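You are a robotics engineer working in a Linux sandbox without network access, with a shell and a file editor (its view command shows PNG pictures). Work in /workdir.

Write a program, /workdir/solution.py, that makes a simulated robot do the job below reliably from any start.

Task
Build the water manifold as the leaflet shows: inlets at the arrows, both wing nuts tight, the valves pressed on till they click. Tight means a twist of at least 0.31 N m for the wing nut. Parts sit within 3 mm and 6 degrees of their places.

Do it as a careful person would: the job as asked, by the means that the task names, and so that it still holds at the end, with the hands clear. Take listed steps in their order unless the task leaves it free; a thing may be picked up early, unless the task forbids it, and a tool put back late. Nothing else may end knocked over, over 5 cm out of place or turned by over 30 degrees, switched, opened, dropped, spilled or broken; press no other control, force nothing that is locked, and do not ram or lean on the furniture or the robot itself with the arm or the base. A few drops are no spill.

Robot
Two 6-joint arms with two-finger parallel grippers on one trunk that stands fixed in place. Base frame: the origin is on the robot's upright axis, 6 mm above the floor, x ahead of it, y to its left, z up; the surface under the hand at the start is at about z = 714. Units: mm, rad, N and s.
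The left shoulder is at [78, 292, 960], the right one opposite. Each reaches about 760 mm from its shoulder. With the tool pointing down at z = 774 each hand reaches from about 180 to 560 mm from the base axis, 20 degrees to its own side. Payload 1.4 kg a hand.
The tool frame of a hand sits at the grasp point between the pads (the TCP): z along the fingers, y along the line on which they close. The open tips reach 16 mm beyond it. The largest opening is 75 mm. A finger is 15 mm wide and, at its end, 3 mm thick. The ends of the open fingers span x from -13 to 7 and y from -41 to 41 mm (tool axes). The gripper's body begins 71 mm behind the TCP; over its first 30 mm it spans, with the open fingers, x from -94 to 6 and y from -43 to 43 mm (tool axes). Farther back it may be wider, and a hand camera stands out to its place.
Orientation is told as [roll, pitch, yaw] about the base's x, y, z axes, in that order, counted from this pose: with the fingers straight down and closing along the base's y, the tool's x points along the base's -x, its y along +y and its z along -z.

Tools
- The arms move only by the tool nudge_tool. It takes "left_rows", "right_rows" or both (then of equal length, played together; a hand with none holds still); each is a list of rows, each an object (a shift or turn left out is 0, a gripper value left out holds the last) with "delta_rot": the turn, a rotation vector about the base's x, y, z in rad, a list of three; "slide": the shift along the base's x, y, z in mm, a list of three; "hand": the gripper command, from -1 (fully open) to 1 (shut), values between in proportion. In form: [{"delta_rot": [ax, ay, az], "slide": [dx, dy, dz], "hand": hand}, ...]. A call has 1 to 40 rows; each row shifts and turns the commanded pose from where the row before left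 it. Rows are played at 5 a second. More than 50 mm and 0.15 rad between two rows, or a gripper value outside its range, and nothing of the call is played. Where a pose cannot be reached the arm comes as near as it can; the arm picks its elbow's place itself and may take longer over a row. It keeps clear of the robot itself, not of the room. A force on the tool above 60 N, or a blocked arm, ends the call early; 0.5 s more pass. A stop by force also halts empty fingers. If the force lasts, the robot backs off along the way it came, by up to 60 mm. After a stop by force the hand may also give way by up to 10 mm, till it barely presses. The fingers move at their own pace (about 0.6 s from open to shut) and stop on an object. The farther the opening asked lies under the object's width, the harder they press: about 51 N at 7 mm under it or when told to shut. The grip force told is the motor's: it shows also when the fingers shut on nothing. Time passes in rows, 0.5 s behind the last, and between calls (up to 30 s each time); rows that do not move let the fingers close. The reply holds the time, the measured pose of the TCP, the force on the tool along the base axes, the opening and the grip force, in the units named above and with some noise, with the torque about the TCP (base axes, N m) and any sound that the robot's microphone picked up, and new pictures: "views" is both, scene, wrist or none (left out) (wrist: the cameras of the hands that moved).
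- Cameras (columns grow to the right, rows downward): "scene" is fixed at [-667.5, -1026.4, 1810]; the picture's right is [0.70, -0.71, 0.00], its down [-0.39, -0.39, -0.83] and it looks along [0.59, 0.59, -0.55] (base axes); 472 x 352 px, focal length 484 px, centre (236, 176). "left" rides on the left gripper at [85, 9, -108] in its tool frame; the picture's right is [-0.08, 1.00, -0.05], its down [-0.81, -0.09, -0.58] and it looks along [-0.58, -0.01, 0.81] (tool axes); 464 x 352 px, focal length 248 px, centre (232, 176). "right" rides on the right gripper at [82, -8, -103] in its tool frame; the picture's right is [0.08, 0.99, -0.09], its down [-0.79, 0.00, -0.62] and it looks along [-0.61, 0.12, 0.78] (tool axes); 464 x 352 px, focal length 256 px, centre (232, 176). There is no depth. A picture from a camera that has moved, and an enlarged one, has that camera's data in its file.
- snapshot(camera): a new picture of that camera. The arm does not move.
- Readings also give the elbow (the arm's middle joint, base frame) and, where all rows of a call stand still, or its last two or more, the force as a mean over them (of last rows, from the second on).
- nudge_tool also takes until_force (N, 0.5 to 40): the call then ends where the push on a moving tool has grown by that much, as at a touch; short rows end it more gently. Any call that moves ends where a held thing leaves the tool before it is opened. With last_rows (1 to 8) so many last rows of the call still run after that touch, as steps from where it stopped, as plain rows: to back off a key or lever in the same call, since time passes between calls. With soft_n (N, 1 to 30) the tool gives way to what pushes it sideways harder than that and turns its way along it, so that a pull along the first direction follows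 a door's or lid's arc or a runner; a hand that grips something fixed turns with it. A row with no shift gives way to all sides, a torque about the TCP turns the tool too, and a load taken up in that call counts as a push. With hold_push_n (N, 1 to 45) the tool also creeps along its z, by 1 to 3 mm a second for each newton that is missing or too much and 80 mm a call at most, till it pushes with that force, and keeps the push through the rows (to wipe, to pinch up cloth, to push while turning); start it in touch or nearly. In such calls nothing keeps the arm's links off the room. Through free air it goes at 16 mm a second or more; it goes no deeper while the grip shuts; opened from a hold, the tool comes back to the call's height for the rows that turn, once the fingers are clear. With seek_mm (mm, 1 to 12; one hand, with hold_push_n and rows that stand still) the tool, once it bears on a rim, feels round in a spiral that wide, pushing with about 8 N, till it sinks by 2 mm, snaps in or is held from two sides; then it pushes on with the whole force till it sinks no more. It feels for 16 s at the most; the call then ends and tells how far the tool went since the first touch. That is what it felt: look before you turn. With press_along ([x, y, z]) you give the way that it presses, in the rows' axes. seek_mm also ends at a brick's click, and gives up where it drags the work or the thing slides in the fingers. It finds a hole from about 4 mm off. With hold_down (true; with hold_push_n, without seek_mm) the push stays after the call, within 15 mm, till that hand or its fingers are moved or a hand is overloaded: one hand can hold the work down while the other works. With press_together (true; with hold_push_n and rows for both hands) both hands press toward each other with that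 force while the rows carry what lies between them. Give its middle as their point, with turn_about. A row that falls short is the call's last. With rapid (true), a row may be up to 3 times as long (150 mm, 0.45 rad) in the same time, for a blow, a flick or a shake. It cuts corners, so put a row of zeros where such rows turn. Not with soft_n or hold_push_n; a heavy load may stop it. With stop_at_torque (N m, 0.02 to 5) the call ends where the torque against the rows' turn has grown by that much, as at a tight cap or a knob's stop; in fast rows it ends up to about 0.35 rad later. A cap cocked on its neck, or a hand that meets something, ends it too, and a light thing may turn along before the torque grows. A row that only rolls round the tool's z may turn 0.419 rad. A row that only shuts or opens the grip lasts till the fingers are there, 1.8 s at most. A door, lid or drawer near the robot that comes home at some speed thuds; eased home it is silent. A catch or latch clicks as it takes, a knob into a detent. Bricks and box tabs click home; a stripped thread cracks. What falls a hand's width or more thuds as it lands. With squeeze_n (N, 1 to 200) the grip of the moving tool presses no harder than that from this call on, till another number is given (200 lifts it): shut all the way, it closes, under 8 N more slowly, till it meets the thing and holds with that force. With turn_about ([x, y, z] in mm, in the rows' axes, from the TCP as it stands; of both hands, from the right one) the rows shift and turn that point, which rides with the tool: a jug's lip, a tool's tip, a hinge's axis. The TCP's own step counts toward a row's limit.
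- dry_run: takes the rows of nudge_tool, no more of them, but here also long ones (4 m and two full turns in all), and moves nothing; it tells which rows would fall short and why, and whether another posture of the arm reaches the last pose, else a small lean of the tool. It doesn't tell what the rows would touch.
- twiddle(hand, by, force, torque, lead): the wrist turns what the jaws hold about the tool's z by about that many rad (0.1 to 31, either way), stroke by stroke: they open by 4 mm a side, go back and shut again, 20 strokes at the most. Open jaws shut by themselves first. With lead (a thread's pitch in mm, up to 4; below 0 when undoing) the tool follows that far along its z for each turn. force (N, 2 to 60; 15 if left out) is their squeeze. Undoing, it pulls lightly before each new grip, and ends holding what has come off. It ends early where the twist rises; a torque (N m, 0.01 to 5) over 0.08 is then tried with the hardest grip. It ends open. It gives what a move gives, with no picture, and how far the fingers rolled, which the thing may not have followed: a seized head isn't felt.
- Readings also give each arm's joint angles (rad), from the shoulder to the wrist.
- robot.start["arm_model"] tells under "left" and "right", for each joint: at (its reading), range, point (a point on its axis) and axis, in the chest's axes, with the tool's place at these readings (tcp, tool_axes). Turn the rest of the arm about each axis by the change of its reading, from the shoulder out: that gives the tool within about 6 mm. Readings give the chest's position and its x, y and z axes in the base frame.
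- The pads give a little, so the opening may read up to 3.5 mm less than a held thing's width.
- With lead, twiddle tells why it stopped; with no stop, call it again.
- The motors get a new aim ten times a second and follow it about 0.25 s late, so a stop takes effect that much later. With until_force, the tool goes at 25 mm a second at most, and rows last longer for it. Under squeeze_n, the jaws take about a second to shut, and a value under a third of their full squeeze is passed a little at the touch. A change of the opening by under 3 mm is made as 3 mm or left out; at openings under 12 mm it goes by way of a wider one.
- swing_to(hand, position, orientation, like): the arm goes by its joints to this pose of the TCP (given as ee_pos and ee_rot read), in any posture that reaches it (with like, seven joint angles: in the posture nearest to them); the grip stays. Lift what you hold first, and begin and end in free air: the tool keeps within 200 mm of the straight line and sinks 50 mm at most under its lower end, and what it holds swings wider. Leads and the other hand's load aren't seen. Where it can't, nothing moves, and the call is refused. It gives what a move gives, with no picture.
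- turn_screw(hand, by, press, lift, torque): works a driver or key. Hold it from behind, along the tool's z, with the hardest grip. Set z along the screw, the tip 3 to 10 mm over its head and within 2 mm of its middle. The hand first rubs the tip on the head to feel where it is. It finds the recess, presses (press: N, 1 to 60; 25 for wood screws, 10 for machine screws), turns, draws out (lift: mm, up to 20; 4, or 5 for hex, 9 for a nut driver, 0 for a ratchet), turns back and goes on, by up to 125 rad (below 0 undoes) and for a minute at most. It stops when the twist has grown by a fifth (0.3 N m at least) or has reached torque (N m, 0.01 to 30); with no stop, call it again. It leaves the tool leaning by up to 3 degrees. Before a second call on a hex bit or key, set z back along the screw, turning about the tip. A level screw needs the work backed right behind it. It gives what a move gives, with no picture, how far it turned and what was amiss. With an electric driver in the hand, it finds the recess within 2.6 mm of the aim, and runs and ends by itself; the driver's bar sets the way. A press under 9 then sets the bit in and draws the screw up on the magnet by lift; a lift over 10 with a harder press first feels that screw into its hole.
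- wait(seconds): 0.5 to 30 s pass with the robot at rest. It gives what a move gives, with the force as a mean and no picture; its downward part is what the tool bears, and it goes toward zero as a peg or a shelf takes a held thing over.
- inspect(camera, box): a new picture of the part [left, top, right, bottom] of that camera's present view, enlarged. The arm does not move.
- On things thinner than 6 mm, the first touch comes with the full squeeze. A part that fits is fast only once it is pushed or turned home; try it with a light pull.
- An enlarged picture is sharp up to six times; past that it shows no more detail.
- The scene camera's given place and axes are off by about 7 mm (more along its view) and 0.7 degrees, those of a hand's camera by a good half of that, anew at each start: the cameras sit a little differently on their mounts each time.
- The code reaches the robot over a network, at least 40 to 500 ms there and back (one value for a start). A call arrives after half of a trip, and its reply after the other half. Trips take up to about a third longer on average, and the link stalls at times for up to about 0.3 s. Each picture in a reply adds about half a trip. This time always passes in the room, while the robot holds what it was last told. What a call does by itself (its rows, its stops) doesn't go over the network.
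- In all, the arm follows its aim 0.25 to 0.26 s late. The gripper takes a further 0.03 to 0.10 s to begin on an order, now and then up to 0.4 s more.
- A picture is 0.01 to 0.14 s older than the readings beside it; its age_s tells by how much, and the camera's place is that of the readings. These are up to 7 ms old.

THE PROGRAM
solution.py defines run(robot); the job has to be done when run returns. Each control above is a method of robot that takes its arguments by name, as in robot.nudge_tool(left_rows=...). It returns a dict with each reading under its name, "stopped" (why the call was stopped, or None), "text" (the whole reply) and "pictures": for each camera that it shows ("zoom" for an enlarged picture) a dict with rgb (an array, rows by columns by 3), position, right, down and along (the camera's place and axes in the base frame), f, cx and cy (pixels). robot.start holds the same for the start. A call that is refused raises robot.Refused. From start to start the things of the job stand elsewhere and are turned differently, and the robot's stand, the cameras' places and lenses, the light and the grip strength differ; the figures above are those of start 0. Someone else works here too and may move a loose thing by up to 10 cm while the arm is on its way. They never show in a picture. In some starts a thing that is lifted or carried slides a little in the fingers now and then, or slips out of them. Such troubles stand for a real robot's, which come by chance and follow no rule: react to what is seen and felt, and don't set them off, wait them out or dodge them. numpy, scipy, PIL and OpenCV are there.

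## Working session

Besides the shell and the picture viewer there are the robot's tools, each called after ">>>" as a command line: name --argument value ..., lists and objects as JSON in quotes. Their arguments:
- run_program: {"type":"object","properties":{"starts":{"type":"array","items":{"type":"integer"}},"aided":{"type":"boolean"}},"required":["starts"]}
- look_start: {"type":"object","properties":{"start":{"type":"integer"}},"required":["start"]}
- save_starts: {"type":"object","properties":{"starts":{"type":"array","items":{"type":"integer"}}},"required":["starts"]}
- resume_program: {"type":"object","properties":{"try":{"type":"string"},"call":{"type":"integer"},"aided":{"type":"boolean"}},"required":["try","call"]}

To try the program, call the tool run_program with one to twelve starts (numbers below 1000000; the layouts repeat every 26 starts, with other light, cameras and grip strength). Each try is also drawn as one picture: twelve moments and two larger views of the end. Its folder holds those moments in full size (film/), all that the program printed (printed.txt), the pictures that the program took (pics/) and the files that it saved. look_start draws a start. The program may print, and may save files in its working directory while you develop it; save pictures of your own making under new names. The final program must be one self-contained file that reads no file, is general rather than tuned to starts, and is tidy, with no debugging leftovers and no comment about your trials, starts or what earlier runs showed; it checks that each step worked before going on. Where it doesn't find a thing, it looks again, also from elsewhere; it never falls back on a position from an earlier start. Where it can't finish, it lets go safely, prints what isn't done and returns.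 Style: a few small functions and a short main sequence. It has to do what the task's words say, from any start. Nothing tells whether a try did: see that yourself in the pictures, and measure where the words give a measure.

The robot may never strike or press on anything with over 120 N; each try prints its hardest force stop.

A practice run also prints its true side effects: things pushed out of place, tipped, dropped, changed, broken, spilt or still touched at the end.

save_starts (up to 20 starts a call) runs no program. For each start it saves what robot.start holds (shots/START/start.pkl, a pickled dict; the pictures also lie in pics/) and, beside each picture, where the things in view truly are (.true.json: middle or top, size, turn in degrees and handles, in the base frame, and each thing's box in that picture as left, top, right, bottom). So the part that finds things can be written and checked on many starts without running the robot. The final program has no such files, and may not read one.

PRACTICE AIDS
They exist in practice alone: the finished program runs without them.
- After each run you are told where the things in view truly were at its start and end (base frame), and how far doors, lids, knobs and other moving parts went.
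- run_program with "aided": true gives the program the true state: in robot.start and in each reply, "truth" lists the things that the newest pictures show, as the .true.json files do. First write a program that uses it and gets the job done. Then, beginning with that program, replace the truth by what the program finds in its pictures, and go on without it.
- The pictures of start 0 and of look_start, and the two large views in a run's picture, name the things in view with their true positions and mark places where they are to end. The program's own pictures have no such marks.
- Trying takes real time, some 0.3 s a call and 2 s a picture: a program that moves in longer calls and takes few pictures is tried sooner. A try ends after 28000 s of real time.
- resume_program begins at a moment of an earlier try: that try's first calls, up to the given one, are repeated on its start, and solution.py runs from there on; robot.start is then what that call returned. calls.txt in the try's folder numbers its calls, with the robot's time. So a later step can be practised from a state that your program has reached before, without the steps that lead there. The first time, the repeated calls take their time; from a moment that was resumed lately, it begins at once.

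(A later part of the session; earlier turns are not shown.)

```bash
cd /workdir && cat src/f_plan.py src/g_job.py
```

```text
# ---------------------------------------------------------------- planning

HOVER = 45


class Relief:
    """How high things stand over the table, on a 1 mm grid."""
    CORNER, CELLS = np.array([-400, -700]), np.array([900, 1400])

    def __init__(self, things):
        self.grown = {0: np.full(self.CELLS, TABLE, np.float32)}
        solids = [carry(T, corners) for shape, T in [FIXTURES, *things] for corners in shape.corners]
        for corners in sorted(solids, key=lambda c: c[:, 2].max()):
            cells = np.int32(np.round(corners[:, :2] - self.CORNER))
            cv2.fillConvexPoly(self.grown[0], cv2.convexHull(cells[:, ::-1].copy()), corners[:, 2].max())

    def under(self, points, margin):
        """The height of the highest thing within a margin (mm) round each point."""
        if margin not in self.grown:
            self.grown[margin] = cv2.dilate(self.grown[0], cv2.getStructuringElement(cv2.MORPH_ELLIPSE, (2 * margin + 1,) * 2))
        cells = np.clip(points[..., :2] - self.CORNER + 0.5, 0, self.CELLS - 1).astype(int)
        return self.grown[margin][cells[..., 0], cells[..., 1]]

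    def clearance(self, poses, points, margin):
        """The least height of the points over the relief, at each of the poses."""
        points = points @ poses[:, :3, :3].transpose(0, 2, 1) + poses[:, None, :3, 3]
        return (points[..., 2] - self.under(points, margin)).min(1)


def raised(T, height):
    return pose(Z * height) @ T


def awkwardness(arm, relief, tools, width, grace=0):
    """A cost for each tool pose with the jaws round a width: endless where it can't be reached or hits something."""
    cost = np.full(len(tools), np.inf)
    index = np.flatnonzero((tools[:, 2, 2] < -0.3) & (np.abs(tools[:, 2, 1]) < 0.5))
    index = index[arm.leeway(raised(tools[index], HOVER)) > -grace / 50]
    leeway = arm.leeway(tools[index])
    tight, roomy = (relief.clearance(tools[index], hand_points(width + PLAY), margin) for margin in (1, 5))
    lean = np.arccos(np.clip(-tools[index, 2, 2], -1, 1))
    cost[index] = np.where((leeway > -grace / 50) & (tight > -grace), lean ** 2 + 10 * np.maximum(0.12 - leeway, 0) + 2 * (roomy < 0), np.inf)
    for q in arm.shunned:
        cost[index] += 2 * (np.abs(arm.joints(raised(tools[index], HOVER)) - q).max(1) < 0.15)
    return cost


def resting_places(part, relief, count):
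    """Free, flat spots for the part: pairs of the pose in which it is let go and that in which it comes to rest."""
    random, places = np.random.default_rng(count), []
    points = part.shape.points[::7]
    for _ in range(20 * count):
        stance, tilt = part.rests[random.integers(len(part.rests))]
        T = pose(random.uniform((-175, -450, 0), (140, 450, 0)), Z * random.uniform(0, 2 * np.pi)) @ part.stances[stance]
        at = carry(T, points)
        foot, level = at[:, 2] < 2, floor_at(at).min()
        if (floor_at(at[foot] + np.sign(at[foot]) * 12) == level).all() and at[:, 0].min() > -175:
            if (relief.under(at, 10) <= level + np.where(foot, 0, at[:, 2])).all():
                tilted = T @ spin(X, tilt)
                places.append((raised(tilted, level - carry(tilted, points)[:, 2].min()), raised(T, level)))
        if len(places) == count:
            break
    return places


class Plan:
    """The least awkward way to bring a part to one of its goals, in up to four moves by either arm."""

    def __init__(self, arms, part, relief, goals, effort):
        self.arms, self.part, self.relief, self.goals = arms, part, relief, len(goals)
        self.places, rests = map(np.array, zip(*[(T, T) for T in goals], *resting_places(part, relief, effort)))
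        self.left = np.where(np.arange(len(rests)) < self.goals, 0, np.inf)
        putting = self.costs(self.places)
        taking = putting if np.allclose(rests, self.places, atol=0.3) else self.costs(rests)
        putting[:, -part.grasps[:, 2, 2] < np.cos(rad(part.slant)), :self.goals] = np.inf
        risk = 3 + 10 * (1 - np.vecdot(rests[:, :, 2], self.places[:, :, 2]))
        for _ in range(4):
            self.onward = (putting + self.left).min(2)
            self.left[self.goals:] = (risk + (taking + self.onward[..., None]).min((0, 1)))[self.goals:]

    def costs(self, places):
        """The cost of each arm's holding the part in each grasp at each of the places."""
        part = self.part
        cost = np.zeros((len(self.arms), len(part.grasps), len(places))) + part.costs[:, None]
        for (i, arm), width in itertools.product(enumerate(self.arms), set(part.widths)):
            some = part.widths == width
            tools = (places @ part.grasps[some, None]).reshape(-1, 4, 4)
            cost[i, some] += awkwardness(arm, self.relief, tools, width).reshape(-1, len(places))
        return cost

    def cost(self):
        return (self.costs(levelled(self.part)[None])[..., 0] + self.onward).min()

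    def grasp(self):
        """The arm, grasp and width with which to take the part from where it lies, or None."""
        T = levelled(self.part)
        away = [np.abs(arm.joints(raised(T, HOVER) @ self.part.grasps) - arm.q).max(1) for arm in self.arms]
        total = self.costs(T[None])[..., 0] + self.onward + np.minimum(away, 1)
        arm, index = np.unravel_index(total.argmin(), total.shape)
        if total.min() < np.inf:
            return self.arms[arm], inv(self.part.T) @ T @ self.part.grasps[index], self.part.widths[index]

    def destination(self, arm, grasp, width):
        """Where to bring the part in the grasp that came about, and whether that is a goal."""
        cost = np.minimum(np.abs(arm.joints(raised(self.places, HOVER) @ grasp) - arm.q).max(1), 0.5)
        cost += np.r_[self.left[:self.goals], np.minimum(self.left[self.goals:], 100)]
        for grace in (0, 4):
            cost = cost + np.minimum(awkwardness(arm, self.relief, self.places @ grasp, width, grace), 3 + 100 * grace) / 2
        cost[:self.goals] += 1000 * (-grasp[2, 2] < np.cos(rad(self.part.slant + 8)))
        return self.places[cost.argmin()], cost.argmin() < self.goals


def levelled(part):
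    """The part's pose; for a lying wing nut, the nearest one in which it lies with its wings level."""
    T = part.T
    if part.name != "wing nut" or T[2, 2] > 0.7:
        return T
    pitch, tips = 90 if T[2, 2] > -0.25 else 119, carry(T, 12 * Z)
    tips[2] = floor_at(tips) + WING_HEIGHT[pitch] if tips[2] < floor_at(tips) + 12 else tips[2]
    return pose(tips, Z * np.arctan2(T[0, 2], -T[1, 2])) @ spin(X, pitch) @ spin(Z, 180 * (T[2, 1] < 0)) @ pose(-12 * Z)


# ---------------------------------------------------------------- keeping track of the parts

LOOKOUTS = [(-20, -270), (90, -300), (-20, 270), (90, 300), (-120, 330), (0, 460), (200, 330), (-150, 120), (0, 0),
            (-150, -120), (-120, -330), (0, -460), (200, -330)]


class Job:
    """The arms, and where everything is known to be."""

    def __init__(self, robot):
        self.arms, self.parts, self.leaflet = [Arm(robot, side) for side in SIDES], kit(), None
        self.busy, self.lost = None, []

    def placed(self, but=None):
        return [(part.shape, part.T) for part in self.parts if part.T is not None and part is not but]

    def relief(self, but=None):
        return Relief([BOARD, self.leaflet, *self.placed(but)])

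    def lose(self, part, T):
        part.T, self.lost = None, [T[:2, 3], *self.lost[:1]]

    def use(self, arm):
        """Get the other arm out of this one's way."""
        if self.busy not in (None, arm):
            self.travel(self.busy, parked(self.busy))
        self.busy = arm

    def travel(self, arm, goal, part=None, grasp=None):
        """Go to the joint angles goal over everything in the way, perhaps with a part in the hand."""
        self.use(arm)
        points, relief = hand_points(round(arm.opening)), self.relief(part)
        if part is not None:
            points = np.vstack([points, carry(inv(grasp), part.shape.points[::7])])
        for least in (0, 0.25):
            for lift in np.arange(least, 0.75, 0.05):
                path = arm.arc(goal, lift)
                clearance = relief.clearance(np.array([arm.base @ tool_at(q) for q in (arm.q, *path)]), points, 20)
                if clearance.min() > min(25, clearance[0] - 1, clearance[-1] - 1):
                    break
            if arm.drive(path):
                return True
        arm.shunned.append(goal)
        return False


def find_leaflet(job, arm):
    """Where the leaflet stands behind the backboard."""
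    arm.drive(arm.arc(lookout(arm, (170, 0, 0), 480, 0, 35)))
    view, sheet = arm.picture(), leaflet()
    sight_board(arm, view)
    hand = [(gripper(arm.opening, margin=2), arm.tool)]
    fits = [fit([view], sheet, pose((x, y, -10)), hand, (15, 0.03), (12, 8, 4, 2))[:2]
            for x in (150, 180) for y in range(-200, 201, 25)]
    job.leaflet = sheet, max(fits, key=lambda f: merit(view, sheet, *f, hand))[0]


def visible(view, part, T, others):
    """The share of the part, at the pose T, that the view shows."""
    points, eye = carry(T, part.shape.points[::7]), view.camera[:3, 3]
    depth, _ = first_hit(others, eye, unit(points - eye))
    return np.mean(view.shows(view.project(points)) & (depth > np.linalg.norm(points - eye, axis=1) - 2))


def refit(view, part, T, others):
    """The pose near T at which the view shows the part, or None."""
    middle, scale = carry(T, part.middle), 7 / np.sqrt(part.size)
    coarse, fine = view.shrunk(1.5 * scale, middle), view.shrunk(min(3 * scale, 2), middle)
    fits = []
    for start in (T, slide(coarse, part.shape, T, 14, others, 2)[0]):
        rough = fit([coarse], part.shape, start, others, (3, 0.1), (5, 3, 2))[0]
        fits.append(fit([fine], part.shape, rough, others, (3, 0.1), (4, 3, 2))[:2])
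    T, share = max(fits, key=lambda f: f[1])
    return T if share > 0.6 else None


def examine(job, arm, part, T):
    """Take a close look at a part that should be at T. Returns its pose, or None if it isn't there."""
    view = arm.picture(carry(T, part.middle), 1.6 * part.size)
    return refit(view, part, T, [(gripper(arm.opening), arm.tool), BOARD, *job.placed(part)])


def grounded(part, T):
    """The pose T, moved onto the table or the job board if it is nearly there."""
    points = carry(T, part.shape.points)
    height = (points[:, 2] - floor_at(points)).min()
    return raised(T, -height) if abs(height) < 4 else T


def take_stock(job, arm):
    """Forget the loose parts that are no longer where the camera should see them, and look for all that are missing."""
    view = arm.picture()
    sight_board(arm, view, job.placed())
    hand = gripper(arm.opening, margin=2), arm.tool
    for part in job.parts:
        if part.T is not None and not part.fitted:
            others = [hand, BOARD, *job.placed(part)]
            if visible(view, part, part.T, others) > 0.8 and refit(view, part, part.T, others) is None:
                part.T = None
    for name in ("red bar", "blue bar", "red valve", "blue valve", "strap", "wing nut"):
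        tried = []
        while missing := [part for part in job.parts if part.name == name and part.T is None]:
            part, others = missing[0], [hand, BOARD, job.leaflet, *job.placed()]
            fresh = [s for s in spots(view, part.colour, others) if all(np.linalg.norm(s - t) > 5 for t in tried)]
            if not fresh or len(tried) > 4:
                break
            tried.append(fresh[0])
            close = arm.picture(on_level(view, fresh[0], 10), 60 + 1.3 * part.size)
            T, share = search(close, part, view.rays(fresh[0]), others)
            if share > 0.7 and visible(close, part, T, others) > 0.7:
                part.T = grounded(part, T)


def survey(job, enough):
    """Look over the table until enough() parts are found: first where one was lost, in the end from other sides."""
    for yaw, places in ((0, job.lost), (60, job.lost), (0, LOOKOUTS), (-60, job.lost + LOOKOUTS), (60, LOOKOUTS)):
        for x, y in places:
            if enough():
                return
            arm = job.arms[int(y < 0)]
            job.travel(arm, lookout(arm, (x, y, 0), 360 - abs(yaw), yaw))
            take_stock(job, arm)
```

```bash
cd /workdir && cat src/h_move.py src/x_dbg.py src/x_full.py mk.sh n.sh mo.py
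```

```text
# ---------------------------------------------------------------- taking and putting down

class Hold:
    """A part in a hand."""

    def __init__(self, job, arm, part, grasp, width):
        self.job, self.arm, self.part, self.grasp, self.width = job, arm, part, grasp, width

    T = property(lambda self: self.arm.tool @ inv(self.grasp))

    def check(self):
        """See where the hand is and how the part sits in it."""
        if self.arm.opening < self.width - 7:
            raise Slipped
        sight_board(self.arm, self.arm.picture(), [(self.part.shape, self.T), *self.job.placed(self.part)])
        seen = examine(self.job, self.arm, self.part, self.T)
        if seen is not None:
            self.grasp = inv(seen) @ self.arm.tool

    def wiggle(self):
        """Bear down lightly on the part while nudging it round and to and fro."""
        k = np.arange(1, 17)
        swell, none = np.sqrt(np.sin(np.pi * k / 17)), np.zeros(16)
        self.arm.bear(self.arm.tool, self.T[:3, 3], np.c_[1.5 * swell * np.cos(1.26 * k), 1.5 * swell * np.sin(1.26 * k),
                                                          -np.minimum(k, 4), none, none, 300 * swell * np.sin(0.79 * k)])

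    def lower(self, place, wiggles):
        """Let the part down to the place, wiggling where it catches. Returns how far above the place it stays."""
        for _ in range(10):
            before = self.T[2, 3] - place[2, 3]
            self.arm.line(raised(place, max(before - 8, -2)) @ self.grasp, 2, learn=False)
            height = self.T[2, 3] - place[2, 3]
            if height < 1.5 or (before - height < 3 and not wiggles):
                break
            if before - height < 3:
                self.wiggle()
                wiggles -= 1
        return height

    def let_go(self):
        """Open the jaws, rise, and see where the part has stayed."""
        job, arm, part = self.job, self.arm, self.part
        part.T = self.T
        arm.bear(arm.tool, part.T[:3, 3], np.zeros((1, 6)))
        arm.set_jaws(roomy_opening(job.relief(part), part, self.grasp, self.width))
        arm.line(hover(job.relief(part), arm.tool, 75), 8)
        arm.set_jaws(75)
        sight_board(arm, arm.picture(), job.placed())
        locate(job, arm, part)


def locate(job, arm, part):
    """Note where a close look shows the part to be. Returns the pose as seen, or None if the part is gone."""
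    seen = examine(job, arm, part, part.T)
    if seen is None:
        job.lose(part, part.T)
    else:
        part.T = grounded(part, seen)
    return seen


def roomy_opening(relief, part, grasp, width):
    """How far the jaws can well open round the part where it lies."""
    for opening in (width + 3 * PLAY, width + 2 * PLAY):
        points = hand_points(opening)
        if relief.clearance((part.T @ grasp)[None], points, 4)[0] > -2 and part.shape.clearance(inv(grasp), points).min() > 2:
            return opening
    return width + PLAY


def hover(relief, T, opening):
    """A pose well above the tool pose T and above all that stands round it."""
    return raised(T, max(HOVER, 12 - relief.clearance(T[None], hand_points(opening), 10)[0]))


def approach(job, plan):
    """Bring a hand over the part and see it from there. Returns the arm, grasp, width and seen pose, or None."""
    part, seen = plan.part, None
    for _ in range(4):
        if part.T is None or (choice := plan.grasp()) is None:
            return None
        arm, grasp, width = choice
        opening = roomy_opening(plan.relief, part, grasp, width)
        above = hover(plan.relief, part.T @ grasp, opening)
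        arm.set_jaws(opening)
        if seen is not None and max(gap(arm.tool, above)) < 12:
            return arm, grasp, width, seen
        seen = locate(job, arm, part) if job.travel(arm, arm.joints(above)) else None


def take(job, plan):
    """Pick the part up. Returns the hold, or None if that failed."""
    part, found = plan.part, approach(job, plan)
    if found is None:
        return None
    arm, grasp, width, seen = found
    by_wings, above = width == WING_SPAN, hover(plan.relief, seen @ grasp, width + PLAY)
    for height, within in ((22, 1.2), (3 * by_wings, 0.7)):
        arm.line(raised(seen @ grasp, height), 6)
        arm.settle(raised(seen @ grasp, height), within, 2)
    if by_wings:
        arm.line(raised(seen @ grasp, -3), 2, learn=False)
    job.lose(part, part.T)
    arm.set_jaws(0, squeeze_n=12 if by_wings else 200)
    reached = inv(seen) @ arm.tool
    reached[:3, 3] += grasp[:3, 1] * ((grasp - reached)[:3, 3] @ grasp[:3, 1])
    held = abs(arm.opening - width + 1) < 4
    if not held:
        arm.shunned.append(arm.joints(above))
        arm.set_jaws(max(width, arm.opening) + PLAY)
    arm.line(above, 10)
    return Hold(job, arm, part, reached, width) if held else None


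def deliver(plan, hold):
    """Carry the part to its seat or to a resting place, and leave it there. Tells whether it went home."""
    for _ in range(6):
        hold.check()
        place, is_seat = plan.destination(hold.arm, hold.grasp, hold.width)
        above = hover(plan.relief, place @ hold.grasp, hold.width)
        if max(gap(hold.arm.tool, above)) > 20:
            hold.job.travel(hold.arm, hold.arm.joints(above), hold.part, hold.grasp)
        elif not is_seat:
            hold.arm.line(raised(place, 8) @ hold.grasp, 6)
            hold.lower(place, 0)
            hold.let_go()
            return False
        elif insert(hold, place):
            home = "valve" not in hold.part.name or press_home(hold)
            hold.let_go()
            return home
        else:
            hold.arm.line(above, 6)
            hold.arm.shunned.append(hold.arm.q)
            plan.left[:plan.goals] = np.inf
    raise Trouble(f"no place for the {hold.part.name} could be reached")


# ---------------------------------------------------------------- fitting

def insert(hold, seat):
    """Set the part into its seat, trying a little to each side where it catches. Tells whether it went in."""
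    clear = min(STUD_TOP + 5 - seat[2, 3], 30)
    for x, y in ((0, 0), (0, 0), (1.2, 0), (-1.2, 0), (0, 1.5), (0, -1.5)):
        place = pose((x, y, 0)) @ seat
        hold.arm.line(raised(place, clear + 2) @ hold.grasp, 5)
        hold.check()
        hold.arm.settle(raised(place, clear) @ hold.grasp)
        if hold.lower(place, 2) < 3.2 and gap(hold.T, seat)[0] < 6:
            return True
    return False


def press_home(hold):
    """Press the valve down harder and harder until it clicks. Tells whether it did."""
    arm, start, point = hold.arm, hold.arm.tool, hold.T[:3, 3]
    for force in range(8, 57, 8):
        went = arm.bear(start, point, np.outer(np.arange(force - 6, force + 1, 2), (0, 0, -1, 0, 0, 0)))
        clicked = "snap" in arm.news or "click" in arm.news
        if clicked or not went:
            break
    arm.bear(start, point, np.outer(np.arange(force if went else 8, 5, -3), (0, 0, -1, 0, 0, 0)))
    return clicked


def stroke_poses(arm, stud):
    """Tool poses round the stud, by their yaw in degrees, each as upright as the arm can reach."""
    ahead = np.degrees(np.arctan2(*(stud - arm.base[:3, 3])[1::-1]))
    poses = {}
    for turn in range(-96, 109, 6):
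        tools = np.array([pose(stud) @ spin(Z, ahead) @ spin(Y, -lean) @ leaning(turn, 0) @ pose((0.5, 0, -16)) for lean in range(20)])
        poses[ahead + turn] = tools[np.argmax(np.minimum(arm.leeway(raised(tools, 10)), 0.02))]
    return poses


def sight_nut(job, arm, nut):
    """Note how the nut stands on its stud."""
    sight_board(arm, arm.picture(), job.placed(nut))
    middle, others = nut.T[:3, 3] + 9 * Z, [(gripper(arm.opening), arm.tool), BOARD, *job.placed(nut)]
    view = arm.picture(middle, 70).shrunk(2, middle)
    guesses = [slide(view, nut.shape, pose(nut.T[:3, 3]) @ spin(Z, yaw), 8, others) for yaw in range(0, 180, 6)]
    fits = [fit([view], nut.shape, T, others, (2, 0.05), (3, 2, 2))[:2] for T, _ in sorted(guesses, key=lambda g: -g[1])[:4]]
    return max(fits, key=lambda f: f[1])


def tighten(job, nut):
    """Turn the nut down by its hub, half a turn at a time, until the twist is well over what the task asks."""
    stud = np.array([0, np.sign(nut.T[1, 3]) * BRACKET_Y, NUT_SEAT + 3.5])
    arm = min(job.arms, key=lambda arm: np.linalg.norm(arm.base[:3, 3] - stud))
    poses = stroke_poses(arm, stud)
    yaws, tools = np.array(list(poses)), np.array(list(poses.values()))
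    job.travel(arm, arm.joints(raised(tools[30], 30)))
    arm.set_jaws(56)
    at = 30
    for stroke in range(24):
        nut.T = pose((*stud[:2], max(NUT_SEAT, THREAD_START - stroke / 2) + 1))
        seen, share = sight_nut(job, arm, nut)
        first = round((np.degrees(np.arctan2(seen[1, 0], seen[0, 0])) - yaws[4]) % 180 / 6) + 4
        arm.drive(arm.joints(raised(tools[np.linspace(at, first, abs(at - first) + 1).round().astype(int)], 8)))
        arm.line(tools[first], 4)
        arm.settle(tools[first], 2, 2)
        arm.set_jaws(0, squeeze_n=200)
        gripped, tight = abs(arm.opening - HUB + 1) < 2.5, False
        if gripped:
            sink = arm.tool[2, 3] - tools[first, 2, 3] - 2
            arm.drive(arm.joints(raised(tools[first::-1], sink)), learn=False, stop_at_torque=0.8)
            tight = "torque grew" in arm.news and seen[2, 3] < NUT_SEAT + 4
        arm.set_jaws(56)
        if tight:
            arm.line(raised(arm.tool, 30), 8)
            return
        at = np.argmin([gap(arm.tool, tool)[1] for tool in tools])
        arm.drive(arm.joints(raised(tools[np.linspace(at, 30, abs(at - 30) + 1).round().astype(int)], 8)))
        at = 30
    raise Trouble("a wing nut did not get tight")


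def seats(job, part):
    """The poses in which the part may be fitted and that are still free."""
    if "bar" in part.name:
        poses = [pose((BAR_X[part.colour], 0, BAR_SEAT)) @ spin(Z, 90)]
    elif "valve" in part.name:
        poses = [pose((BAR_X[part.colour], y, VALVE_SEAT)) @ spin(Z, 180) for y in both(STUB_Y)]
    else:
        z, step = (STRAP_SEAT, 180) if part.name == "strap" else (THREAD_START, 15)
        poses = [pose((0, y, z)) @ spin(Z, yaw) for y in both(BRACKET_Y) for yaw in range(0, 360, step)]
    taken = [other.T[1, 3] > 0 for other in job.parts if other.fitted and other.name == part.name]
    return [T for T in poses if (T[1, 3] > 0) not in taken]


def install(job, name):
    """Fit the handiest loose part of that name. Returns it."""
    loose = [part for part in job.parts if part.name == name and not part.fitted]
    for move in range(14):
        survey(job, lambda: any(part.T is not None for part in loose))
        plans = [Plan(job.arms, part, job.relief(part), seats(job, part), 150 + 30 * move) for part in loose if part.T is not None]
        if not plans:
            raise Trouble(f"a {name} was not found")
        plan = min(plans, key=Plan.cost)
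        part = plan.part
        try:
            hold = take(job, plan)
            home = hold is not None and deliver(plan, hold)
        except Slipped:
            home = False
            job.lose(part, job.busy.tool)
            job.busy.line(raised(job.busy.tool, 30), 10)
        job.busy.set_jaws(75)
        if home and part.T is not None and any(gap(part.T, T)[0] < 4.5 and gap(part.T, T)[1] < 10 for T in seats(job, part)):
            part.fitted = True
            return part
    raise Trouble(f"a {name} could not be fitted")


# ---------------------------------------------------------------- the job

def get_bearings(job):
    """Find the backboard with both cameras, then the leaflet and the parts."""
    left, right = job.arms
    for arm in job.arms:
        arm.drive(arm.arc(parked(arm)))
    find_board(left)
    find_leaflet(job, left)
    left.drive(left.arc(parked(left)))
    find_board(right)
    job.busy, looks = right, itertools.count()
    survey(job, lambda: next(looks) == len(LOOKOUTS) or len(job.placed()) == len(job.parts))


def run(robot):
    job = Job(robot)
    get_bearings(job)
    for name in [part.name for part in job.parts]:
        part = install(job, name)
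        if name == "wing nut":
            tighten(job, part)
    job.travel(job.busy, parked(job.busy))


# ---- development hooks
import sys; sys.path.insert(0,'/workdir/dev')
from dbg import *
RB=[None]; NP=[0]
def show(T): return None if T is None else '[%s]'%' '.join('%.1f'%x for x in np.r_[T[:3,3],Rotation.from_matrix(T[:3,:3]).as_euler('xyz',degrees=True)])
def diff(A,B): return None if B is None else '[%s]'%' '.join('%.1f'%x for x in between(A,B)*[1,1,1,57.3,57.3,57.3])
def say(*a): note('#%d t%.0f'%(RB[0].n,RB[0].t),*a)
def overlay(view,items,others,name):
    im=((view.rgb/255.)**.7*255).astype(np.uint8)
    for sh,T in items:
        idx,px,nm,ch=outline(view,sh,T,others)
        if not len(idx): continue
        off,tr=nearest_edges(view,px,nm,ch,3)
        for p,o,t in zip(px,off,tr): cv2.circle(im,tuple(np.round(p*16).astype(int)),10,(0,255,0) if abs(o)<1.5 and t>0.2 else (255,0,255),-1,cv2.LINE_AA,4)
    NP[0]+=1; cv2.putText(im,'%d %s'%(RB[0].n,name),(3,12),0,0.45,(255,255,0),1); os.makedirs('o',exist_ok=True); cv2.imwrite('o/%04d_%04d.jpg'%(RB[0].n,NP[0]),im[...,::-1])
def hook(name,after):
    f=globals()[name]
    def g(*a,**k):
        r=f(*a,**k); after(r,*a,**k); return r
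    globals()[name]=g
def vkeep(view,part,T,others,**k): keep('v%04d'%RB[0].n,dict(rgb=view.rgb,f=view.f,cx=view.centre[0]+.5,cy=view.centre[1]+.5,camera=view.camera,part=part.name,T=T,tool=others[0][1],opening=JOB[0].busy.opening,placed=[(p.name,p.T) for p in JOB[0].parts if p.T is not None and p is not part],**k))
def _search(r,view,part,ray,others):
    say('search',part.name,show(r[0]),'%.2f vis %.2f'%(r[1],visible(view,part,r[0],others))); overlay(view,[(part.shape,r[0])],others,'search %s %.2f'%(part.name,r[1])); vkeep(view,part,r[0],others,ray=ray)
def _refit(r,view,part,T,others):
    R=T if r is None else r; q=fit([view.shrunk(21/np.sqrt(part.size),carry(R,part.middle))],part.shape,R,others,(3,.1),(2,))[1]
    if sys._getframe(2).f_code.co_name!='take_stock' or r is None: say('refit',part.name,show(r),'d',diff(T,r),'%.2f'%q); overlay(view,[(part.shape,R)],others,'refit %s %.2f'%(part.name,q)); vkeep(view,part,T,others)
hook('search',_search); hook('refit',_refit)
hook('sight_board',lambda r,arm,view,others=():(r or say('sight failed'),overlay(view,[BOARD],[(gripper(arm.opening),arm.tool),*others],'board %s'%r)))
_learn=Arm.learn
def learn(self,seen,inf): say('sight',self.side,diff(np.eye(4),seen)); _learn(self,seen,inf)
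Arm.learn=learn
JOB=[None]
def checkpoint(job,name):
    arms=[{k:v for k,v in a.__dict__.items() if k not in('robot','lens')}|dict(lens=dict(rgb=a.lens.rgb,f=a.lens.f,cx=a.lens.centre[0]+.5,cy=a.lens.centre[1]+.5)) for a in job.arms]
    keep('cp_'+name,dict(arms=arms,parts=[(p.T,p.fitted) for p in job.parts],leaflet=job.leaflet[1],busy=job.arms.index(job.busy),n=RB[0].n)); say('CHECKPOINT',name)
def restore(rb,path):
    d=pickle.load(open(path,'rb')); job=Job.__new__(Job); job.parts=kit(); job.arms=[]
    for a in d['arms']: A=Arm.__new__(Arm); A.__dict__.update(a,robot=rb,lens=View(a['lens'],np.eye(4))); job.arms.append(A)
    for p,(T,f) in zip(job.parts,d['parts']): p.T,p.fitted=T,f
    job.leaflet=leaflet(),d['leaflet']; job.busy=job.arms[d['busy']]; rb.n=d['n']; JOB[0]=job; return job
REC=[]
_play=Arm.play
def play(self,aims,hand=None,**o):
    r=_play(self,aims,hand,**o); REC.append(dict(n=RB[0].n,side=self.side,cmd=joints_at(self.aim),q=self.motors,F=self.force,M=np.array(self.reply[self.side+'_ft_torque']),ok=r,tool=self.tool,o=o))
    return r
Arm.play=play
def jac(q):
    T=tool_at(q); return np.array([between(T,tool_at(q+d)) for d in np.eye(6)*1e-5]).T*1e5
def state(arm,tag,ref=None):
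    M=np.array(arm.reply[arm.side+'_ft_torque']); say(tag,show(arm.tool) if ref is None else diff(ref,arm.tool),'F',arm.force,'M',M,'lag',(joints_at(arm.aim)-arm.motors)*1000//1,'tau',jac(arm.motors).T@np.r_[arm.force/1000,M],'o',arm.opening)
_read=Arm.read
def read(self,reply):
    _read(self,reply); ex=[l for l in reply['text'].split('\n') if l and not l.startswith(('t:','left_','right_','chest','right joints','left joints'))]
    if ex and RB[0].n: say('TEXT',' | '.join(ex).replace('; the commanded pose is now the measured one','').replace(', approached as far as the arm can','')[:300],[k for k in reply if 'sound' in k])
Arm.read=read

hook('take',lambda h,job,plan:say('take',plan.part.name,h and (h.arm.side,show(h.grasp),float(h.width),h.arm.opening,show(h.arm.tool))))
hook('insert',lambda r,hold,seat:say('insert',r,diff(seat,hold.T)))
hook('press_home',lambda r,hold:say('press',r,show(hold.T)))
hook('sight_nut',lambda r,job,arm,nut:say('nutsight',show(r[0]),'%.2f'%r[1]))
hook('get_bearings',lambda r,job:(say('found',[(p.name,show(p.T)) for p in job.parts]),checkpoint(job,'0')))
hook('install',lambda p,job,name:(say('FITTED',name,show(p.T)),name=='wing nut' or checkpoint(job,str(sum(p.fitted for p in job.parts)))))
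hook('tighten',lambda r,job,p:(say('TIGHT'),checkpoint(job,str(sum(p.fitted for p in job.parts)))))
def mhook(cls,name,after):
    f=getattr(cls,name)
    def g(*a,**k):
        r=f(*a,**k); after(r,*a,**k); return r
    setattr(cls,name,g)
mhook(Hold,'lower',lambda r,h,place,w:say('lower',diff(place,h.T),h.arm.force))
mhook(Hold,'wiggle',lambda r,h:say('wiggle',show(h.T)))
mhook(Plan,'destination',lambda r,pl,*a:say('dest',show(r[0]),r[1]))
mhook(Plan,'cost',lambda r,pl:say('plan',pl.part.name,show(pl.part.T),'%.2f'%r))
mhook(Arm,'bear',lambda r,a,T,p,l:l[-1,2]<-20 and say('bear',l[-1,2],diff(T,a.tool),a.force,a.opening))
_run=run; _Job=Job.__init__
def _init(self,robot): JOB[0]=self; _Job(self,robot)
Job.__init__=_init
def run(robot):
    RB[0]=Log(robot)
    try: _run(RB[0]); say('END')
    except Exception as e:
        import traceback; say('CRASH',repr(e),'' if isinstance(e,Trouble) else traceback.format_exc()[-700:])
    keep('rec',REC)
#!/bin/bash
# usage: mk.sh extra parts...  -> solution.py
cd /workdir/src; cat [a-w]_*.py "$@" > /workdir/solution.py; python3 -m py_compile /workdir/solution.py
#!/bin/bash
cat /workdir/runs/$1*/notes.txt | sed 's/  */ /g; s/\. / /g; s/\[ /[/g; s/-0\.0 /0 /g; s/ 0\.0 / 0 /g'
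import sys,glob,cv2,numpy as np
# mo.py run n1 n2 ... | a-b  -> pics/m.png
run=glob.glob('/workdir/runs/%s*'%sys.argv[1])[0]; fs=sorted(glob.glob(run+'/o/*.jpg')); ns=[]
for a in sys.argv[2:]: ns+=list(range(int(a.split('-')[0]),int(a.split('-')[-1])+1))
ims=[cv2.imread(f) for f in fs if int(f.split('/')[-1][:4]) in ns][:20]; cols=3 if len(ims)<=9 else 4
if cols==4: ims=[cv2.resize(i,(348,264),interpolation=cv2.INTER_AREA) for i in ims]
h,w=ims[0].shape[:2]; M=np.zeros((-(-len(ims)//cols)*h,min(cols,len(ims))*w,3),np.uint8)
for k,i in enumerate(ims): M[k//cols*h:,k%cols*w:][:h,:w]=cv2.resize(i,(w,h))
cv2.imwrite('/workdir/pics/m.png',M)
```

```bash
cd /workdir && ./n.sh 034_start2 | grep -v sight | tail -32; echo; ./n.sh 034_start7 | grep -v sight | tail -12 | cut -c1-200; python3 mo.py 034_start0 203-229; ls runs/034_start0 runs/034_start0/film | head -40
```

```text
#239 t370 dest [20.0 -179.9 1.3 15.0 0 169.8] False
#242 t377 refit wing nut [19.4 -182.2 45.9 16.3 0.2 169.1] d [-0.1 -0.2 0.1 -1.0 0 -0.5] 0.63
#242 t377 dest [20.0 -179.9 1.3 15.0 0 169.8] False
#244 t381 lower [1.0 -0.3 1.0 -0.1 -0.2 0.1] [-1.2 1.4 3.2]
#250 t386 refit wing nut None d None 0.19
#250 t386 plan wing nut [-76.6 376.6 -7.7 89.6 1.2 -105.8] inf
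#250 t386 take wing nut None
#250 t386 plan wing nut [-76.6 376.6 -7.7 89.6 1.2 -105.8] inf
#250 t386 take wing nut None
#250 t386 plan wing nut [-76.6 376.6 -7.7 89.6 1.2 -105.8] inf
#250 t386 take wing nut None
#250 t386 plan wing nut [-76.6 376.6 -7.7 89.6 1.2 -105.8] inf
#250 t386 take wing nut None
#250 t386 plan wing nut [-76.6 376.6 -7.7 89.6 1.2 -105.8] inf
#250 t386 take wing nut None
#250 t386 plan wing nut [-76.6 376.6 -7.7 89.6 1.2 -105.8] inf
#250 t386 take wing nut None
#250 t386 plan wing nut [-76.6 376.6 -7.7 89.6 1.2 -105.8] inf
#250 t386 take wing nut None
#250 t386 plan wing nut [-76.6 376.6 -7.7 89.6 1.2 -105.8] inf
#250 t386 take wing nut None
#250 t386 plan wing nut [-76.6 376.6 -7.7 89.6 1.2 -105.8] inf
#250 t386 take wing nut None
#250 t386 plan wing nut [-76.6 376.6 -7.7 89.6 1.2 -105.8] inf
#250 t386 take wing nut None
#250 t386 plan wing nut [-76.6 376.6 -7.7 89.6 1.2 -105.8] inf
#250 t386 take wing nut None
#250 t386 plan wing nut [-76.6 376.6 -7.7 89.6 1.2 -105.8] inf
#250 t386 take wing nut None
#250 t386 plan wing nut [-76.6 376.6 -7.7 89.6 1.2 -105.8] inf
#250 t386 take wing nut None
#250 t386 CRASH Trouble('a wing nut could not be fitted') 

#96 t166 take red bar None
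#96 t166 plan red bar [-8.1 205.5 0.4 -1.1 0.1 0.0] inf
#96 t166 take red bar None
#96 t166 plan red bar [-8.1 205.5 0.4 -1.1 0.1 0.0] inf
#96 t166 take red bar None
#96 t166 plan red bar [-8.1 205.5 0.4 -1.1 0.1 0.0] inf
#96 t166 take red bar None
#96 t166 plan red bar [-8.1 205.5 0.4 -1.1 0.1 0.0] inf
#96 t166 take red bar None
#96 t166 plan red bar [-8.1 205.5 0.4 -1.1 0.1 0.0] inf
#96 t166 take red bar None
#96 t166 CRASH Trouble('a red bar could not be fitted') 
runs/034_start0:
calls.log
calls.txt
d
film
film.png
notes.txt
o
pics
printed.txt
solution.py

runs/034_start0/film:
00_0s.png
01_30s.png
02_55s.png
03_82s.png
04_98s.png
05_126s.png
06_150s.png
07_194s.png
08_231s.png
09_287s.png
10_340s.png
11_401s.png
```

View /workdir/pics/m.png

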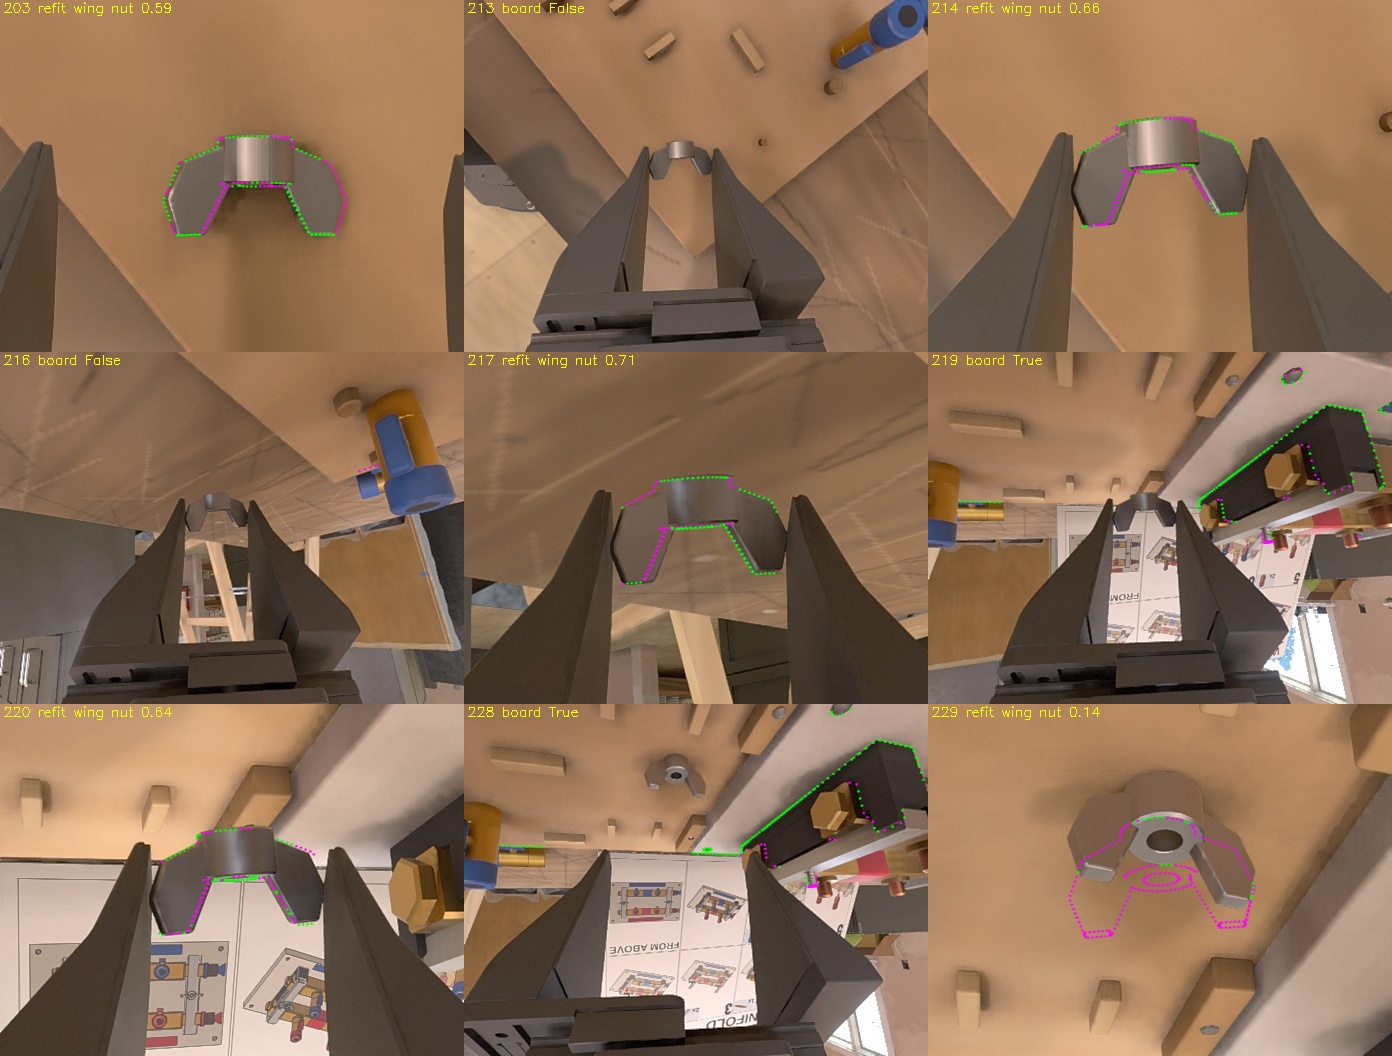

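```bash
cd /workdir && cat dev/off.py dev/t9.py dev/ed.py dev/dbg.py; ls runs | tr '\n' ' '; ls runs/*/d/cp_0.pkl
```

```text
# offline: load solution.py with a fake robot
import sys,os,types,time
os.makedirs('/tmp/off',exist_ok=True); os.chdir('/tmp/off')
exec(compile(open('/workdir/solution.py').read(),'/workdir/solution.py','exec'))
RB[0]=types.SimpleNamespace(n=0,t=0)
note=print
exec(open('off.py').read())
job=restore(RB[0],'/workdir/runs/020_start0/d/cp_part3.pkl'); p=job.parts[4]
t=time.time(); pl=Plan(job.arms,p,job.relief(p),goals_for(job,p),150); print(time.time()-t,len(p.grasps),(p.widths==36).sum(),len(pl.places),np.isfinite(pl.left).sum(),np.isfinite(pl.onward).sum(1))
T=levelled(p); print(show(T)); print(pl.relief.clearance(T@p.grasps,hand_points(44),1)[:56]); print(pl.onward[1])
def sub(f,a,b):
    f='/workdir/src/'+f; s=open(f).read(); assert s.count(a)==1,(f,s.count(a),a); open(f,'w').write(s.replace(a,b,1))
def swap(f,name,new):
    """replace a top-level def/class"""
    import re
    f='/workdir/src/'+f; s=open(f).read(); m=re.search(r'^(def|class) %s\b.*?(?=^\n\n\S|\Z)'%name,s,re.S|re.M); assert m,name
    open(f,'w').write(s[:m.start()]+new.strip('\n')+'\n'+s[m.end():] if new else s[:m.start()]+s[m.end()+2:])
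import pickle,os,time
import numpy as np
np.set_printoptions(precision=2,suppress=True,linewidth=200)
class Log:
    """robot wrapper: logs calls (without pictures)"""
    def __init__(s,robot):
        s.r=robot; s.start=robot.start; s.Refused=robot.Refused; s.n=0; s.f=open('calls.log','a'); s.t=0
    def __getattr__(s,name):
        def f(**kw):
            out=getattr(s.r,name)(**kw); s.n+=1; s.t=out.get('t',s.t)
            k={a:(len(b) if a.endswith('rows') else b) for a,b in kw.items()}
            s.f.write('#%d %s %s\n%s\n'%(s.n,name,k,out['text'] if name not in('snapshot','inspect') else '')); s.f.flush()
            return out
        return f
def note(*a):
    with open('notes.txt','a') as f: print(*a,file=f)
def keep(name,obj):
    os.makedirs('d',exist_ok=True); pickle.dump(obj,open('d/%s.pkl'%name,'wb'))
def vdict(arm,v): return dict(rgb=v.rgb,f=v.f,cx=v.centre[0]+.5,cy=v.centre[1]+.5,camera=v.camera,tool=arm.tool,opening=arm.opening,side=arm.side)
004_start3 005_start0 006_start0 007_start0 008_start0 008_start14 008_start3 008_start8 009_start3 009_start8 010_start0 011_start3 012_start0 013_start0 013_start3 014_start0 015_start0 015_start1 015_start10 015_start11 015_start2 015_start3 015_start4 015_start5 015_start6 015_start7 015_start8 015_start9 016_start0 016_start13 016_start22 017_start0 018_start0 019_start0 020_start0 021_start0 022_start0 023_start0 024_start0 025_start0 026_start0 027_start0 028_start0 029_start0 030_start0 031_start0 032_start0 033_start0 034_start0 034_start2 034_start7 runs/034_start0/d/cp_0.pkl
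runs/034_start2/d/cp_0.pkl
runs/034_start7/d/cp_0.pkl
```

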